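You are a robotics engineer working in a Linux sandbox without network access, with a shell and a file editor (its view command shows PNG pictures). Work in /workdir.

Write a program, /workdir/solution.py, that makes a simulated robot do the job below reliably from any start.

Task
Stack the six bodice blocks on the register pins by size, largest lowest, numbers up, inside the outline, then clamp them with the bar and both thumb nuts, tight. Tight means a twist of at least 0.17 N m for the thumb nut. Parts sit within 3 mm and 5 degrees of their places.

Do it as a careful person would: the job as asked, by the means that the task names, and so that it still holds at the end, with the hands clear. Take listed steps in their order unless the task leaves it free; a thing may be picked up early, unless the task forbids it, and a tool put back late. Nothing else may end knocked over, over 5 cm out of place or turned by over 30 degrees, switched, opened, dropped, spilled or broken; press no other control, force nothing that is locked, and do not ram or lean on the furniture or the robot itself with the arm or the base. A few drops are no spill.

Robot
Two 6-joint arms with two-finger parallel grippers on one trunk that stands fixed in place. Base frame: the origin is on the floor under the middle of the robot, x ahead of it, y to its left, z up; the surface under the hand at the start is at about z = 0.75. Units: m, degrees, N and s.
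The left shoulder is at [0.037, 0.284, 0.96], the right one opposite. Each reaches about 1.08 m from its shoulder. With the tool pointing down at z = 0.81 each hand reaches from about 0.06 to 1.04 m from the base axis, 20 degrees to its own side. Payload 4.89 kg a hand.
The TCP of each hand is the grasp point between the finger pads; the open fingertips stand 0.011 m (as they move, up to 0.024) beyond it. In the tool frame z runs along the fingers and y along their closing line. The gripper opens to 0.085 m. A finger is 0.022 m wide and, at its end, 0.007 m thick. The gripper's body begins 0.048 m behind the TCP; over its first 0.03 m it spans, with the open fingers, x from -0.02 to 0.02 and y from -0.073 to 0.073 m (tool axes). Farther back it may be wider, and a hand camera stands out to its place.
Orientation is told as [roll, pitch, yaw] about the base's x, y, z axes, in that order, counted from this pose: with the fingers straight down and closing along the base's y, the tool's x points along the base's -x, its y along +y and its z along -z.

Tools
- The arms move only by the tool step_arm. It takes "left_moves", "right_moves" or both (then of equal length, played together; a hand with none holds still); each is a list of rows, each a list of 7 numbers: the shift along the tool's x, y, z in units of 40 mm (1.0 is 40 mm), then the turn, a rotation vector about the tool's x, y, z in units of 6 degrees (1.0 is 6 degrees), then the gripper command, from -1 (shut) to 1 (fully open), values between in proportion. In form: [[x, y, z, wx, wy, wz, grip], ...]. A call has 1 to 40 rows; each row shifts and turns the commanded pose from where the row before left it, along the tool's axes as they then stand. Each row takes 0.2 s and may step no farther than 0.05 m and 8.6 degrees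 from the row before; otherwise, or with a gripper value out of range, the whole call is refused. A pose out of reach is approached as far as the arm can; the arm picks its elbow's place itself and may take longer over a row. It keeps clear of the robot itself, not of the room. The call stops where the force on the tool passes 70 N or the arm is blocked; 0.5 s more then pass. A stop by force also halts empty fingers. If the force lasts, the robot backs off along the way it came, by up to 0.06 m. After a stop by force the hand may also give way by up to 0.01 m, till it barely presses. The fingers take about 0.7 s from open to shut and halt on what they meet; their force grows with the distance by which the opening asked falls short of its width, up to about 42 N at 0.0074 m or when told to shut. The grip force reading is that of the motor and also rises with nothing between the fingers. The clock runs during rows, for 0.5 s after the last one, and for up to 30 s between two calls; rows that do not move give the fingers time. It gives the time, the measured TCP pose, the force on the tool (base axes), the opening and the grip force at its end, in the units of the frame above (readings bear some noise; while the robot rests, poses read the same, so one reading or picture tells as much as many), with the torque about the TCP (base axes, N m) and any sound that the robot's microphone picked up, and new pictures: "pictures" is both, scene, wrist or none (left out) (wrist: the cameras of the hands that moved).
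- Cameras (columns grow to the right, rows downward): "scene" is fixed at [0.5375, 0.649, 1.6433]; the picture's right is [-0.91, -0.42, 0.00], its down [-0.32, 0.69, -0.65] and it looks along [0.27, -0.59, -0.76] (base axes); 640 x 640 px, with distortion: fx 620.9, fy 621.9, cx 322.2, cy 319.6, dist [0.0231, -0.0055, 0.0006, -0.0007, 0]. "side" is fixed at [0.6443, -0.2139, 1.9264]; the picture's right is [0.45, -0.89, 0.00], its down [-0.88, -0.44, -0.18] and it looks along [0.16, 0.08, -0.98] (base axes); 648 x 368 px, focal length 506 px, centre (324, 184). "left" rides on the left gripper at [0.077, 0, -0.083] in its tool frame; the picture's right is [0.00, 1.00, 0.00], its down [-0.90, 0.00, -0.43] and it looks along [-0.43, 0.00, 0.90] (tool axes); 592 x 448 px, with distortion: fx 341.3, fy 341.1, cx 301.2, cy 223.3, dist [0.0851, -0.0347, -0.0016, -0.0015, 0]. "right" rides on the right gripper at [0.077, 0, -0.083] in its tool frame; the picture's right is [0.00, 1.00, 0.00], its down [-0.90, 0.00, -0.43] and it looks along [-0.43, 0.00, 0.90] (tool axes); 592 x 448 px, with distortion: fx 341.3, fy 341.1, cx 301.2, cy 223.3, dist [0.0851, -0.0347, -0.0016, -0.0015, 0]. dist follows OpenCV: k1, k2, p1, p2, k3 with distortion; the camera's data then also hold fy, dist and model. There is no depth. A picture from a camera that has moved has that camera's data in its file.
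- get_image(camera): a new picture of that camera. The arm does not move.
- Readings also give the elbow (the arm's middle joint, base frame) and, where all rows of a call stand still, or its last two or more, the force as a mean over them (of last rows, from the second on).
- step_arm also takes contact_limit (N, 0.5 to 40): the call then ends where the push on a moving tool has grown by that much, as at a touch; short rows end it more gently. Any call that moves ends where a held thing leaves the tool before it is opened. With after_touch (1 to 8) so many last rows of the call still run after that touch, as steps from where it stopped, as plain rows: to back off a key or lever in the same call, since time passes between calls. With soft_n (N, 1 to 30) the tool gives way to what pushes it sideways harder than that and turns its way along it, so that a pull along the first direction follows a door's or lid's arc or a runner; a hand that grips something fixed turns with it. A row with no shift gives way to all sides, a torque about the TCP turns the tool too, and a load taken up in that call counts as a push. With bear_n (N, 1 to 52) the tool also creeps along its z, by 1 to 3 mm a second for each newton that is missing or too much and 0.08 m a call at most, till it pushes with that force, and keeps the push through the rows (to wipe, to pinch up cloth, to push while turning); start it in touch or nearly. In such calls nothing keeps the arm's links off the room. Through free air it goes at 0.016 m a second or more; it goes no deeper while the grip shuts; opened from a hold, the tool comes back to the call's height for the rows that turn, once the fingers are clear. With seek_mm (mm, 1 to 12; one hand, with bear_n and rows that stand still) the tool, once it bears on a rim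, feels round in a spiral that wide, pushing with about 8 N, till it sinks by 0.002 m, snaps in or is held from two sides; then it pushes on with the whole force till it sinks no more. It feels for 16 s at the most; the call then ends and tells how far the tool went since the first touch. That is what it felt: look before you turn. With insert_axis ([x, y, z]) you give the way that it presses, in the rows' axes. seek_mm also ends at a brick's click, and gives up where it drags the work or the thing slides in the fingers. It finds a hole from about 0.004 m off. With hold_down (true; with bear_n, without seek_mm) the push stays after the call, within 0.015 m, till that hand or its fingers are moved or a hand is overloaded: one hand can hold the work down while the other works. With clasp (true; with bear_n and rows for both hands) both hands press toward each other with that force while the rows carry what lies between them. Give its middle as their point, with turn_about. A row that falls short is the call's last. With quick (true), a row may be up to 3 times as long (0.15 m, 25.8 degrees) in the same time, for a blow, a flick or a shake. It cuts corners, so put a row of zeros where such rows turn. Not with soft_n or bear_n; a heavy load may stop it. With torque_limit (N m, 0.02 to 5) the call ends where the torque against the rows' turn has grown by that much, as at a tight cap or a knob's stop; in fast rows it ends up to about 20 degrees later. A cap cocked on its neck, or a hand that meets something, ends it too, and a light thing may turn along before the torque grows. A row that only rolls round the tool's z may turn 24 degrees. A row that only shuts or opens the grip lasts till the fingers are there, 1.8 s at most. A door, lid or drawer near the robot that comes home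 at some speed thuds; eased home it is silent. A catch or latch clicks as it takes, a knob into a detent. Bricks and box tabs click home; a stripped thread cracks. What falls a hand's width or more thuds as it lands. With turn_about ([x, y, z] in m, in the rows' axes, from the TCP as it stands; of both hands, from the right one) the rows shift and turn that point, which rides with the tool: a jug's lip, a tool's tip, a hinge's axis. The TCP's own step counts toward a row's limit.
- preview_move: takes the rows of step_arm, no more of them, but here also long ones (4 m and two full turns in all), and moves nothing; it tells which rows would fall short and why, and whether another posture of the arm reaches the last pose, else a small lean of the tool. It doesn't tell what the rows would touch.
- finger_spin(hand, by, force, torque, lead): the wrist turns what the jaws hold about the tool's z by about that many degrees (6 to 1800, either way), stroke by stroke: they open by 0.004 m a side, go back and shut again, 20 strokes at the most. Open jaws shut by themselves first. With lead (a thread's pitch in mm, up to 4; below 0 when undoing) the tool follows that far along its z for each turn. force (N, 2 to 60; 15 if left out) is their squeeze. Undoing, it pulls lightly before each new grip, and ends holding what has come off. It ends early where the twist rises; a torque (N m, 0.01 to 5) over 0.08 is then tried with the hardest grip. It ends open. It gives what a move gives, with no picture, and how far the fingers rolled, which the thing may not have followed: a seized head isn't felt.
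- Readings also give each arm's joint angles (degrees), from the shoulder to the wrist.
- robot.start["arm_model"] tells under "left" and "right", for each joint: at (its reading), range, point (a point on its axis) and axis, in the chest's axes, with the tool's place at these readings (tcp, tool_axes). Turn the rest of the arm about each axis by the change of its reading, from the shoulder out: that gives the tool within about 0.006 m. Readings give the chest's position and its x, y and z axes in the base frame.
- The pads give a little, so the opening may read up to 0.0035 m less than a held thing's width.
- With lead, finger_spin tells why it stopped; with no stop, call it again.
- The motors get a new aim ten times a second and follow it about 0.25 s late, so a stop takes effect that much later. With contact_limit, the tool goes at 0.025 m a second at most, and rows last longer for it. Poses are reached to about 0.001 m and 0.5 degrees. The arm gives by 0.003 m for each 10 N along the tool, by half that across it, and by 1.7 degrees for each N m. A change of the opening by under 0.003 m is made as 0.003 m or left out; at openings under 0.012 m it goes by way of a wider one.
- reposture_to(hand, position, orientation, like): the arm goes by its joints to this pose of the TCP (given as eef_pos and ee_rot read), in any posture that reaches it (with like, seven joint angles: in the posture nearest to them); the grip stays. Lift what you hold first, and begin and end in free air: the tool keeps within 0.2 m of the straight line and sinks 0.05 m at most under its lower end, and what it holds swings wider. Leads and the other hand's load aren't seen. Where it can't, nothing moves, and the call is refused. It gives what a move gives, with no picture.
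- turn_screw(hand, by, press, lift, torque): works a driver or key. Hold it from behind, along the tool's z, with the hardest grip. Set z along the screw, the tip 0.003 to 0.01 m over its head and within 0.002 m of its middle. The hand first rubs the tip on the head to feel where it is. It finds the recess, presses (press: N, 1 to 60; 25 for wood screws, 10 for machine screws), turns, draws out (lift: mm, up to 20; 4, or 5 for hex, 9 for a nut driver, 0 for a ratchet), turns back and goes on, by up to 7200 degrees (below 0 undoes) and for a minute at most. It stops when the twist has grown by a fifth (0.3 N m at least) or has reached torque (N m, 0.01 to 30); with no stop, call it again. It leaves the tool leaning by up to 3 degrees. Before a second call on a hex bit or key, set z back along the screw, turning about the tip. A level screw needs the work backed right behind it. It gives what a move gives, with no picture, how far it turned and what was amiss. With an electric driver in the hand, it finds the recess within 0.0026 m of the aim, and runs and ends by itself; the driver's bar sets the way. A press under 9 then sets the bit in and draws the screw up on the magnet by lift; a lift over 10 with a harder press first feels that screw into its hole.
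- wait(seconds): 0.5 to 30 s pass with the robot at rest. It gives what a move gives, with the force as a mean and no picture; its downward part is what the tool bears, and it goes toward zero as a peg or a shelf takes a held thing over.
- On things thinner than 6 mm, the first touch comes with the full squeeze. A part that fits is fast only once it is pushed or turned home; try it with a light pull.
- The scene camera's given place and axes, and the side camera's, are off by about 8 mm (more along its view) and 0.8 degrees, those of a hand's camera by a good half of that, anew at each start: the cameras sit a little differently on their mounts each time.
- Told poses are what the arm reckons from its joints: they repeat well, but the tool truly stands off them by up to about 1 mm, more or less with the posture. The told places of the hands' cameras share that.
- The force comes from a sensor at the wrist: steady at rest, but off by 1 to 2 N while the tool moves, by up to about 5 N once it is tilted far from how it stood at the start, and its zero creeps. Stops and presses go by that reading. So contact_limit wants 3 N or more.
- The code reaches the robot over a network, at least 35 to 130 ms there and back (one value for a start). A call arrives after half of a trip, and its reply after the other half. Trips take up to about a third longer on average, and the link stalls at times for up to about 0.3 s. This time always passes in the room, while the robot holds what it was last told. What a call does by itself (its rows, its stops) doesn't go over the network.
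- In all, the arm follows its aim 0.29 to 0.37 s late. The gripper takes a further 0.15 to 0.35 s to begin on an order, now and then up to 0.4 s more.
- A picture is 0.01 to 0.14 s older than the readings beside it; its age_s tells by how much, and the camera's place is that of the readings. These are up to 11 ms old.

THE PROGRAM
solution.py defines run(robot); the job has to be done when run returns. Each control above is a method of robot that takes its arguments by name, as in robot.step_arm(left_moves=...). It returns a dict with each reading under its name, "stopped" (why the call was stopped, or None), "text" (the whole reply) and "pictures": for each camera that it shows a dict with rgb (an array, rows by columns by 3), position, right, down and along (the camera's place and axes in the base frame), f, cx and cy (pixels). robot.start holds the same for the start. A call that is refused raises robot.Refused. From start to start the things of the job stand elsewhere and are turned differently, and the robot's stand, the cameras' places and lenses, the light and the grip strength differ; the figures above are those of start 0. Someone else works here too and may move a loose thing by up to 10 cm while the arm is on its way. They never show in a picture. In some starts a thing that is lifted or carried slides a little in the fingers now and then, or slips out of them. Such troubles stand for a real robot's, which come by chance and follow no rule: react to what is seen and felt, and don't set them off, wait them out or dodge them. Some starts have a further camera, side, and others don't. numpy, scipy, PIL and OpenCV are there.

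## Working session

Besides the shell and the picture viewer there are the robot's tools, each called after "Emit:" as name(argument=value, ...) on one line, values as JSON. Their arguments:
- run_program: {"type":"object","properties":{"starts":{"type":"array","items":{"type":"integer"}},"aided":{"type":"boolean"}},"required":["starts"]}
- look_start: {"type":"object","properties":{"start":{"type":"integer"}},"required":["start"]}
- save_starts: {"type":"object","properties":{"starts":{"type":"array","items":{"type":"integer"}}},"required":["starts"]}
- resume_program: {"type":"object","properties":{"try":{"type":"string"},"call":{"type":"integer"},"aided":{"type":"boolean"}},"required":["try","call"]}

Start 0 reads:
clock: 0.0
left_eef_pos: [0.5222, 0.2043, 1.06]
left_ee_rot: [0.0, 0.0, 0.0]
left_contact_force: [0.0, 0.0, 0.0]
left_torque: [0.0, 0.0, 0.0]
left_width: 0.0853
left_grip_force: 0.2
left_joint angles: [9.8, 1.2, 0.0, 101.0, 102.2, 90.0, 9.8]
left_elbow: [0.0679, 0.412, 1.385]
right_eef_pos: [0.6315, -0.2593, 1.0803]
right_ee_rot: [0.0, 0.0, 0.0]
right_contact_force: [0.0, 0.0, 0.0]
right_torque: [0.0, 0.0, 0.0]
right_width: 0.0853
right_grip_force: 0.1
right_joint angles: [2.7, 12.2, 0.0, 85.6, 97.8, 90.0, 2.7]
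right_elbow: [0.149, -0.4091, 1.375]
chest position: [-0.0, -0.0001, 0.9598]
chest axes: [[1.0, -0.0002, 0.0], [0.0002, 1.0, 0.0], [0.0, 0.0, 1.0]]
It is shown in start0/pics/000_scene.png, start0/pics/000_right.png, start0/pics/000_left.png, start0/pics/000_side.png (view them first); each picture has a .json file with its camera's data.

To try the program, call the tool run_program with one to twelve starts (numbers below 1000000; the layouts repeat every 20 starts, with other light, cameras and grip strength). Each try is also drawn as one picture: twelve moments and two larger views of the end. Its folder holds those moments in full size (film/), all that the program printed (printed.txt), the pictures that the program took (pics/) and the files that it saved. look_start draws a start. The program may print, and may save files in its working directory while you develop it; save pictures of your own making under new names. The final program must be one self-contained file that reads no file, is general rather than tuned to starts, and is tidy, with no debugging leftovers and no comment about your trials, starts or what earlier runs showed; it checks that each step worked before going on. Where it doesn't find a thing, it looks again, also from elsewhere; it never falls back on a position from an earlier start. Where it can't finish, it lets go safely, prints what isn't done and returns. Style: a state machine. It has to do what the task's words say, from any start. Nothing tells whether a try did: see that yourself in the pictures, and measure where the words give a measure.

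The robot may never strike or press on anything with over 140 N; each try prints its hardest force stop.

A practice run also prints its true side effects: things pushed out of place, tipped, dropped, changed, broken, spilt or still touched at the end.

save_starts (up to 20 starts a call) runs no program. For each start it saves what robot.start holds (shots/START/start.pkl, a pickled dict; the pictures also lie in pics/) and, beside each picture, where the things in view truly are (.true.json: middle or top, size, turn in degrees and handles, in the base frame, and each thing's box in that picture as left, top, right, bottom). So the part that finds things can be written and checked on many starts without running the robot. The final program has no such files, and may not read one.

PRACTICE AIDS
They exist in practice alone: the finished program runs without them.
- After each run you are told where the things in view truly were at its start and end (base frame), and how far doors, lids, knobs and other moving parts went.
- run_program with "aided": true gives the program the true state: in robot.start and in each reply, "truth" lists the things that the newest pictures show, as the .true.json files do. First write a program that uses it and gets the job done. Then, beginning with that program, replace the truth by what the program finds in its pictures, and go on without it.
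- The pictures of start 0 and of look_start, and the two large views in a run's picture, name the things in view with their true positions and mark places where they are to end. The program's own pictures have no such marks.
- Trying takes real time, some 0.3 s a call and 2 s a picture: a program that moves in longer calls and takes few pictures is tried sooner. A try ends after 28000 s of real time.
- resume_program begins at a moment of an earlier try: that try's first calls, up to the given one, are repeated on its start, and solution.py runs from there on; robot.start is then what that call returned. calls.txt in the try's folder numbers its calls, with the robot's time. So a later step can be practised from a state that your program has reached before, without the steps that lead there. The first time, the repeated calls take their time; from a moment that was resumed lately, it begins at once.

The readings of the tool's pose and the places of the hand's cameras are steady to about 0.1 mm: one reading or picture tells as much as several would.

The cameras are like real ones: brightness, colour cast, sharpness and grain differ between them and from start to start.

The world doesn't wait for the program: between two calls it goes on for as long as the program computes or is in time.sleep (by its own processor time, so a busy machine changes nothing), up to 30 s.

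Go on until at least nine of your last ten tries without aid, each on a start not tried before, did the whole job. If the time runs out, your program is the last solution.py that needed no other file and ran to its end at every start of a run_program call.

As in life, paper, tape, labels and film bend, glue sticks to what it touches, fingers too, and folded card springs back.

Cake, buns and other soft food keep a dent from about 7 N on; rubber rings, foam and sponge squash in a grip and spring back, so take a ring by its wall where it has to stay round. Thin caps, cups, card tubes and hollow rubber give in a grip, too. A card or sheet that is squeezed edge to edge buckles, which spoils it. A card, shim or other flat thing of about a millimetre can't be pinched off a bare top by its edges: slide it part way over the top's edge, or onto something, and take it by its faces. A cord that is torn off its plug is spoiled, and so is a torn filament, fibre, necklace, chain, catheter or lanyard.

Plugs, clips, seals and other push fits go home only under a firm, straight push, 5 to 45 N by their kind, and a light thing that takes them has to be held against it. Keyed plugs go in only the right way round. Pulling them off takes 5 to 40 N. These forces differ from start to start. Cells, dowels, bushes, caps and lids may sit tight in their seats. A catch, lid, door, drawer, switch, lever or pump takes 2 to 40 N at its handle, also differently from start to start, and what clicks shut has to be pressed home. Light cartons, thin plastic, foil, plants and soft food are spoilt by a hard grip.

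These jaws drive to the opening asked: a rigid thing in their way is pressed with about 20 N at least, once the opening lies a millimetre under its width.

```bash
cd /workdir; ls -laR . | head -60; cat start0/pics/*.json; nproc; free -g; python3 -c "import cv2, scipy, numpy; print(cv2.__version__, scipy.__version__, numpy.__version__)"
```

```text
.:
total 16
drwxr-xr-x  4 agent agent 4096 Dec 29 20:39 .
drwxr-xr-x 22 root  root  4096 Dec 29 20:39 ..
drwxr-xr-x  2 agent agent 4096 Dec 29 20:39 pics
drwxr-xr-x  3 agent agent 4096 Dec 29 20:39 start0

./pics:
total 8
drwxr-xr-x 2 agent agent 4096 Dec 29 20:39 .
drwxr-xr-x 4 agent agent 4096 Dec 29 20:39 ..

./start0:
total 12
drwxr-xr-x 3 agent agent 4096 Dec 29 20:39 .
drwxr-xr-x 4 agent agent 4096 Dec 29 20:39 ..
drwxr-xr-x 2 agent agent 4096 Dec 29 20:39 pics

./start0/pics:
total 1900
drwxr-xr-x 2 agent agent   4096 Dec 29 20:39 .
drwxr-xr-x 3 agent agent   4096 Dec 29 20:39 ..
-rw-r--r-- 1 agent agent    275 Jan  1  1970 000_left.json
-rw-r--r-- 1 agent agent 399228 Jan  1  1970 000_left.png
-rw-r--r-- 1 agent agent    278 Jan  1  1970 000_right.json
-rw-r--r-- 1 agent agent 346738 Jan  1  1970 000_right.png
-rw-r--r-- 1 agent agent    273 Jan  1  1970 000_scene.json
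-rw-r--r-- 1 agent agent 697475 Jan  1  1970 000_scene.png
-rw-r--r-- 1 agent agent    198 Jan  1  1970 000_side.json
-rw-r--r-- 1 agent agent 469846 Jan  1  1970 000_side.png
{"position": [0.4453, 0.2047, 1.1438], "right": [-0.0018, 1.0, -0.002], "down": [0.9027, 0.0024, 0.4303], "along": [0.4303, -0.001, -0.9027], "f": 341.3, "cx": 301.2, "cy": 223.3, "fy": 341.1, "dist": [0.0851, -0.0347, -0.0016, -0.0015, 0], "model": "radial", "age_s": 0.028}{"position": [0.5542, -0.2597, 1.1642], "right": [-0.0012, 1.0, -0.0025], "down": [0.9026, 0.0021, 0.4304], "along": [0.4304, -0.0017, -0.9026], "f": 341.3, "cx": 301.2, "cy": 223.3, "fy": 341.1, "dist": [0.0851, -0.0347, -0.0016, -0.0015, 0], "model": "radial", "age_s": 0.033}{"position": [0.5375, 0.649, 1.6433], "right": [-0.9079, -0.4191, 0.0], "down": [-0.319, 0.691, -0.6487], "along": [0.2719, -0.589, -0.761], "f": 620.9, "cx": 322.2, "cy": 319.6, "fy": 621.9, "dist": [0.0231, -0.0055, 0.0006, -0.0007, 0], "model": "radial", "age_s": 0.071}{"position": [0.6443, -0.2139, 1.9264], "right": [0.4508, -0.8926, 0.0], "down": [-0.8784, -0.4436, -0.1779], "along": [0.1588, 0.0802, -0.984], "f": 505.5, "cx": 324.0, "cy": 184.0, "age_s": 0.109}2
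               total        used        free      shared  buff/cache   available
Mem:               3           0           3           0           0           3
Swap:              0           0           0
4.12.0 1.16.1 2.3.5
```

View /workdir/start0/pics/000_scene.png

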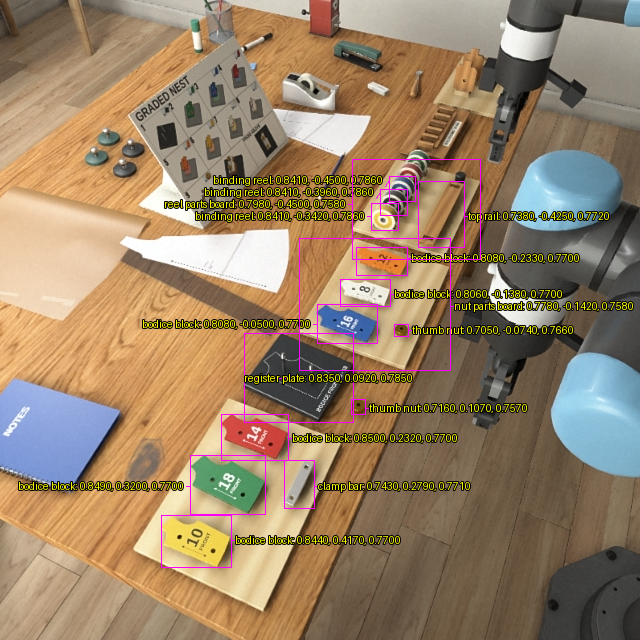

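View /workdir/start0/pics/000_right.png

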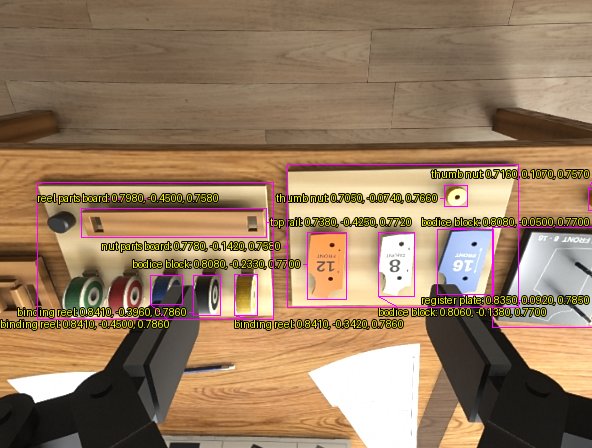

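View /workdir/start0/pics/000_left.png

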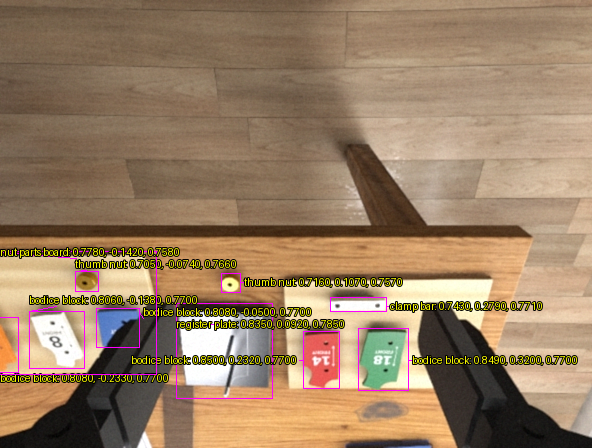

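View /workdir/start0/pics/000_side.png

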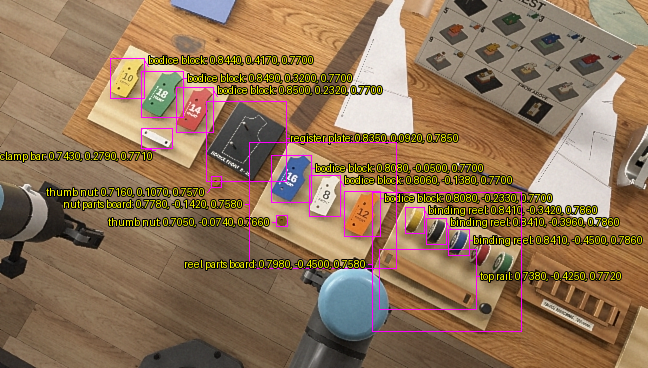

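Emit:
save_starts(starts=[0,1,2,3,4,5,6,7,8,9,10,11,12,13,14,15,16,17,18,19])

```text
shots/0: start.pkl, pics/000_scene.true.json, pics/000_right.true.json, pics/000_left.true.json, pics/000_side.true.json
shots/1: start.pkl, pics/000_scene.true.json, pics/000_right.true.json, pics/000_left.true.json, pics/000_side.true.json
shots/2: start.pkl, pics/000_scene.true.json, pics/000_right.true.json, pics/000_left.true.json, pics/000_side.true.json
shots/3: start.pkl, pics/000_scene.true.json, pics/000_right.true.json, pics/000_left.true.json, pics/000_side.true.json
shots/4: start.pkl, pics/000_scene.true.json, pics/000_right.true.json, pics/000_left.true.json, pics/000_side.true.json
shots/5: start.pkl, pics/000_scene.true.json, pics/000_right.true.json, pics/000_left.true.json, pics/000_side.true.json
shots/6: start.pkl, pics/000_scene.true.json, pics/000_right.true.json, pics/000_left.true.json, pics/000_side.true.json
shots/7: start.pkl, pics/000_scene.true.json, pics/000_right.true.json, pics/000_left.true.json, pics/000_side.true.json
shots/8: start.pkl, pics/000_scene.true.json, pics/000_right.true.json, pics/000_left.true.json, pics/000_side.true.json
shots/9: start.pkl, pics/000_scene.true.json, pics/000_right.true.json, pics/000_left.true.json, pics/000_side.true.json
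shots/10: start.pkl, pics/000_scene.true.json, pics/000_right.true.json, pics/000_left.true.json, pics/000_side.true.json
shots/11: start.pkl, pics/000_scene.true.json, pics/000_right.true.json, pics/000_left.true.json, pics/000_side.true.json
shots/12: start.pkl, pics/000_scene.true.json, pics/000_right.true.json, pics/000_left.true.json, pics/000_side.true.json
shots/13: start.pkl, pics/000_scene.true.json, pics/000_right.true.json, pics/000_left.true.json, pics/000_side.true.json
shots/14: start.pkl, pics/000_scene.true.json, pics/000_right.true.json, pics/000_left.true.json, pics/000_side.true.json
shots/15: start.pkl, pics/000_scene.true.json, pics/000_right.true.json, pics/000_left.true.json, pics/000_side.true.json
shots/16: start.pkl, pics/000_scene.true.json, pics/000_right.true.json, pics/000_left.true.json, pics/000_side.true.json
shots/17: start.pkl, pics/000_scene.true.json, pics/000_right.true.json, pics/000_left.true.json, pics/000_side.true.json
shots/18: start.pkl, pics/000_scene.true.json, pics/000_right.true.json, pics/000_left.true.json, pics/000_side.true.json
shots/19: start.pkl, pics/000_scene.true.json, pics/000_right.true.json, pics/000_left.true.json, pics/000_side.true.json
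```

```bash
cd /workdir; ls -R shots/0 shots/1; python3 -c "
import pickle, json
s=pickle.load(open('shots/0/start.pkl','rb'))
for k,v in s.items():
    if k=='pictures':
        for c,p in v.items(): print(c,{a:(b.shape if a=='rgb' else b) for a,b in p.items()})
    else: print(k,':',v)
"; cat shots/0/pics/000_scene.true.json
```

```text
shots/0:
pics
start.pkl

shots/0/pics:
000_left.json
000_left.png
000_left.true.json
000_right.json
000_right.png
000_right.true.json
000_scene.json
000_scene.png
000_scene.true.json
000_side.json
000_side.png
000_side.true.json

shots/1:
pics
start.pkl

shots/1/pics:
000_left.json
000_left.png
000_left.true.json
000_right.json
000_right.png
000_right.true.json
000_scene.json
000_scene.png
000_scene.true.json
000_side.json
000_side.png
000_side.true.json
stopped : None
text : clock: 0.0
left_eef_pos: [0.5222, 0.2043, 1.06]
left_ee_rot: [0.0, 0.0, 0.0]
left_contact_force: [0.0, 0.0, 0.0]
left_torque: [0.0, 0.0, 0.0]
left_width: 0.0853
left_grip_force: 0.2
left_joint angles: [9.8, 1.2, 0.0, 101.0, 102.2, 90.0, 9.8]
left_elbow: [0.0679, 0.412, 1.385]
right_eef_pos: [0.6315, -0.2593, 1.0803]
right_ee_rot: [0.0, 0.0, 0.0]
right_contact_force: [0.0, 0.0, 0.0]
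right_torque: [0.0, 0.0, 0.0]
right_width: 0.0853
right_grip_force: 0.1
right_joint angles: [2.7, 12.2, 0.0, 85.6, 97.8, 90.0, 2.7]
right_elbow: [0.149, -0.4091, 1.375]
chest position: [-0.0, -0.0001, 0.9598]
chest axes: [[1.0, -0.0002, 0.0], [0.0002, 1.0, 0.0], [0.0, 0.0, 1.0]]
clock : 0.0
left_eef_pos : [0.5222, 0.2043, 1.06]
left_ee_rot : [0.0, 0.0, 0.0]
left_contact_force : [0.0, 0.0, 0.0]
left_torque : [0.0, 0.0, 0.0]
left_width : 0.0853
left_grip_force : 0.2
left_joint angles : [9.8, 1.2, 0.0, 101.0, 102.2, 90.0, 9.8]
left_elbow : [0.0679, 0.412, 1.385]
right_eef_pos : [0.6315, -0.2593, 1.0803]
right_ee_rot : [0.0, 0.0, 0.0]
right_contact_force : [0.0, 0.0, 0.0]
right_torque : [0.0, 0.0, 0.0]
right_width : 0.0853
right_grip_force : 0.1
right_joint angles : [2.7, 12.2, 0.0, 85.6, 97.8, 90.0, 2.7]
right_elbow : [0.149, -0.4091, 1.375]
chest position : [-0.0, -0.0001, 0.9598]
chest axes : [[1.0, -0.0002, 0.0], [0.0002, 1.0, 0.0], [0.0, 0.0, 1.0]]
scene {'position': array([0.5375, 0.649 , 1.6433]), 'right': array([-0.9079, -0.4191,  0.    ]), 'down': array([-0.319 ,  0.691 , -0.6487]), 'along': array([ 0.2719, -0.589 , -0.761 ]), 'f': 620.9, 'cx': 322.2, 'cy': 319.6, 'fy': 621.9, 'dist': array([ 0.0231, -0.0055,  0.0006, -0.0007,  0.    ]), 'model': 'radial', 'age_s': 0.071, 'rgb': (640, 640, 3)}
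right {'position': array([ 0.5542, -0.2597,  1.1642]), 'right': array([-0.0012,  1.    , -0.0025]), 'down': array([0.9026, 0.0021, 0.4304]), 'along': array([ 0.4304, -0.0017, -0.9026]), 'f': 341.3, 'cx': 301.2, 'cy': 223.3, 'fy': 341.1, 'dist': array([ 0.0851, -0.0347, -0.0016, -0.0015,  0.    ]), 'model': 'radial', 'age_s': 0.033, 'rgb': (448, 592, 3)}
left {'position': array([0.4453, 0.2047, 1.1438]), 'right': array([-0.0018,  1.    , -0.002 ]), 'down': array([0.9027, 0.0024, 0.4303]), 'along': array([ 0.4303, -0.001 , -0.9027]), 'f': 341.3, 'cx': 301.2, 'cy': 223.3, 'fy': 341.1, 'dist': array([ 0.0851, -0.0347, -0.0016, -0.0015,  0.    ]), 'model': 'radial', 'age_s': 0.028, 'rgb': (448, 592, 3)}
side {'position': array([ 0.6443, -0.2139,  1.9264]), 'right': array([ 0.4508, -0.8926,  0.    ]), 'down': array([-0.8784, -0.4436, -0.1779]), 'along': array([ 0.1588,  0.0802, -0.984 ]), 'f': 505.5, 'cx': 324.0, 'cy': 184.0, 'age_s': 0.109, 'rgb': (368, 648, 3)}
arm_model : {'left': {'at': [9.77, 1.19, 0.0, 101.01, 102.2, 90.01, 9.81], 'range': [[-170.0, 170.0], [-95.0, 112.0], [0.0, 0.0], [2.0, 164.0], [-66.0, 273.0], [-170.0, 170.0], [-175.0, 175.0]], 'point': [[0.06, 0.42, 0.0], [0.0366, 0.284, 0.0], [0.0366, 0.284, 0.0], [0.0675, 0.4116, 0.4249], [0.4451, 0.3466, 0.3421], [0.4236, 0.2214, 0.3421], [0.5221, 0.2044, 0.2421]], 'axis': [[0.0, 0.0, -1.0], [0.1698, 0.9855, 0.0], [0.0, 0.0, 0.0], [0.1698, 0.9855, 0.0], [-0.1698, -0.9855, 0.0], [0.9855, -0.1698, 0.0], [-0.0001, -0.0002, 1.0]], 'slides': [False, False, False, False, False, False, False], 'tcp': [0.5221, 0.2045, 0.1], 'tool_axes': [[-1.0, -0.0007, -0.0001], [-0.0007, 1.0, 0.0002], [0.0001, 0.0002, -1.0]]}, 'right': {'at': [2.67, 12.22, 0.0, 85.57, 97.8, 90.01, 2.67], 'range': [[-170.0, 170.0], [-95.0, 112.0], [0.0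, 0.0], [2.0, 164.0], [-66.0, 273.0], [-170.0, 170.0], [-175.0, 175.0]], 'point': [[0.06, -0.42, 0.0], [0.0536, -0.2822, 0.0], [0.0536, -0.2822, 0.0], [0.1495, -0.4088, 0.4154], [0.5375, -0.3907, 0.3623], [0.5316, -0.2638, 0.3623], [0.6315, -0.2592, 0.2623]], 'axis': [[0.0, 0.0, 1.0], [-0.0466, 0.9989, 0.0], [0.0, 0.0, 0.0], [-0.0466, 0.9989, 0.0], [0.0466, -0.9989, 0.0], [-0.9989, -0.0466, -0.0002], [0.0002, -0.0002, -1.0]], 'slides': [False, False, False, False, False, False, False], 'tcp': [0.6315, -0.2592, 0.1202], 'tool_axes': [[-1.0, 0.0, -0.0002], [0.0, 1.0, -0.0002], [0.0002, -0.0002, -1.0]]}}
{"time_s": 0.0, "things": [{"name": "register plate", "centre": [0.835, 0.092, 0.785], "size": [0.13, 0.15, 0.07], "yaw": -94.0, "tilt": 0, "foot_top_z": [0.75, 0.82], "box": [244, 333, 353, 422]}, {"name": "bodice block", "centre": [0.849, 0.32, 0.77], "size": [0.06, 0.118, 0.006], "yaw": -92.0, "tilt": 0, "foot_top_z": [0.767, 0.773], "box": [190, 455, 265, 514]}, {"name": "bodice block", "centre": [0.808, -0.05, 0.77], "size": [0.057, 0.114, 0.006], "yaw": -91.0, "tilt": 0, "foot_top_z": [0.767, 0.773], "box": [317, 304, 377, 343]}, {"name": "bodice block", "centre": [0.85, 0.232, 0.77], "size": [0.054, 0.11, 0.006], "yaw": -88.0, "tilt": 0, "foot_top_z": [0.767, 0.773], "box": [221, 414, 288, 460]}, {"name": "bodice block", "centre": [0.808, -0.233, 0.77], "size": [0.051, 0.106, 0.006], "yaw": -90.0, "tilt": 0, "foot_top_z": [0.767, 0.773], "box": [356, 247, 407, 275]}, {"name": "bodice block", "centre": [0.844, 0.417, 0.77], "size": [0.048, 0.102, 0.006], "yaw": -87.0, "tilt": 0, "foot_top_z": [0.767, 0.773], "box": [161, 515, 231, 567]}, {"name": "bodice block", "centre": [0.806, -0.138, 0.77], "size": [0.045, 0.098, 0.006], "yaw": -86.0, "tilt": 0, "foot_top_z": [0.767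, 0.773], "box": [340, 279, 390, 306]}, {"name": "clamp bar", "centre": [0.743, 0.279, 0.771], "size": [0.016, 0.074, 0.008], "yaw": 1.0, "tilt": 0, "foot_top_z": [0.767, 0.775], "box": [284, 460, 314, 508]}, {"name": "thumb nut", "centre": [0.716, 0.107, 0.757], "size": [0.024, 0.024, 0.014], "yaw": 68.0, "tilt": 0, "foot_top_z": [0.75, 0.764], "box": [351, 399, 365, 414]}, {"name": "thumb nut", "centre": [0.705, -0.074, 0.766], "size": [0.024, 0.024, 0.014], "yaw": -105.0, "tilt": 0, "foot_top_z": [0.759, 0.773], "box": [394, 324, 408, 336]}, {"name": "top rail", "centre": [0.738, -0.425, 0.772], "size": [0.224, 0.034, 0.01], "yaw": -90.0, "tilt": 0, "foot_top_z": [0.767, 0.777], "box": [418, 181, 464, 247]}, {"name": "binding reel", "centre": [0.841, -0.342, 0.786], "size": [0.054, 0.054, 0.022], "yaw": 0.0, "tilt": 90, "foot_top_z": [0.757, 0.815], "box": [371, 203, 398, 230]}, {"name": "nut parts board", "centre": [0.778, -0.142, 0.758], "size": [0.28, 0.21, 0.017], "yaw": -89.0, "tilt": 0, "foot_top_z": [0.75, 0.767], "box": [299, 238, 450, 370]}, {"name": "binding reel", "centre": [0.841, -0.396, 0.786], "size": [0.054, 0.054, 0.022], "yaw": 0.0, "tilt": 90, "foot_top_z": [0.757, 0.815], "box": [380, 189, 407, 215]}, {"name": "binding reel", "centre": [0.841, -0.45, 0.786], "size": [0.054, 0.054, 0.022], "yaw": 0.0, "tilt": 90, "foot_top_z": [0.757, 0.815], "box": [389, 176, 415, 201]}, {"name": "reel parts board", "centre": [0.798, -0.45, 0.758], "size": [0.28, 0.21, 0.017], "yaw": -90.0, "tilt": 0, "foot_top_z": [0.75, 0.767], "box": [352, 159, 480, 259]}]}
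```

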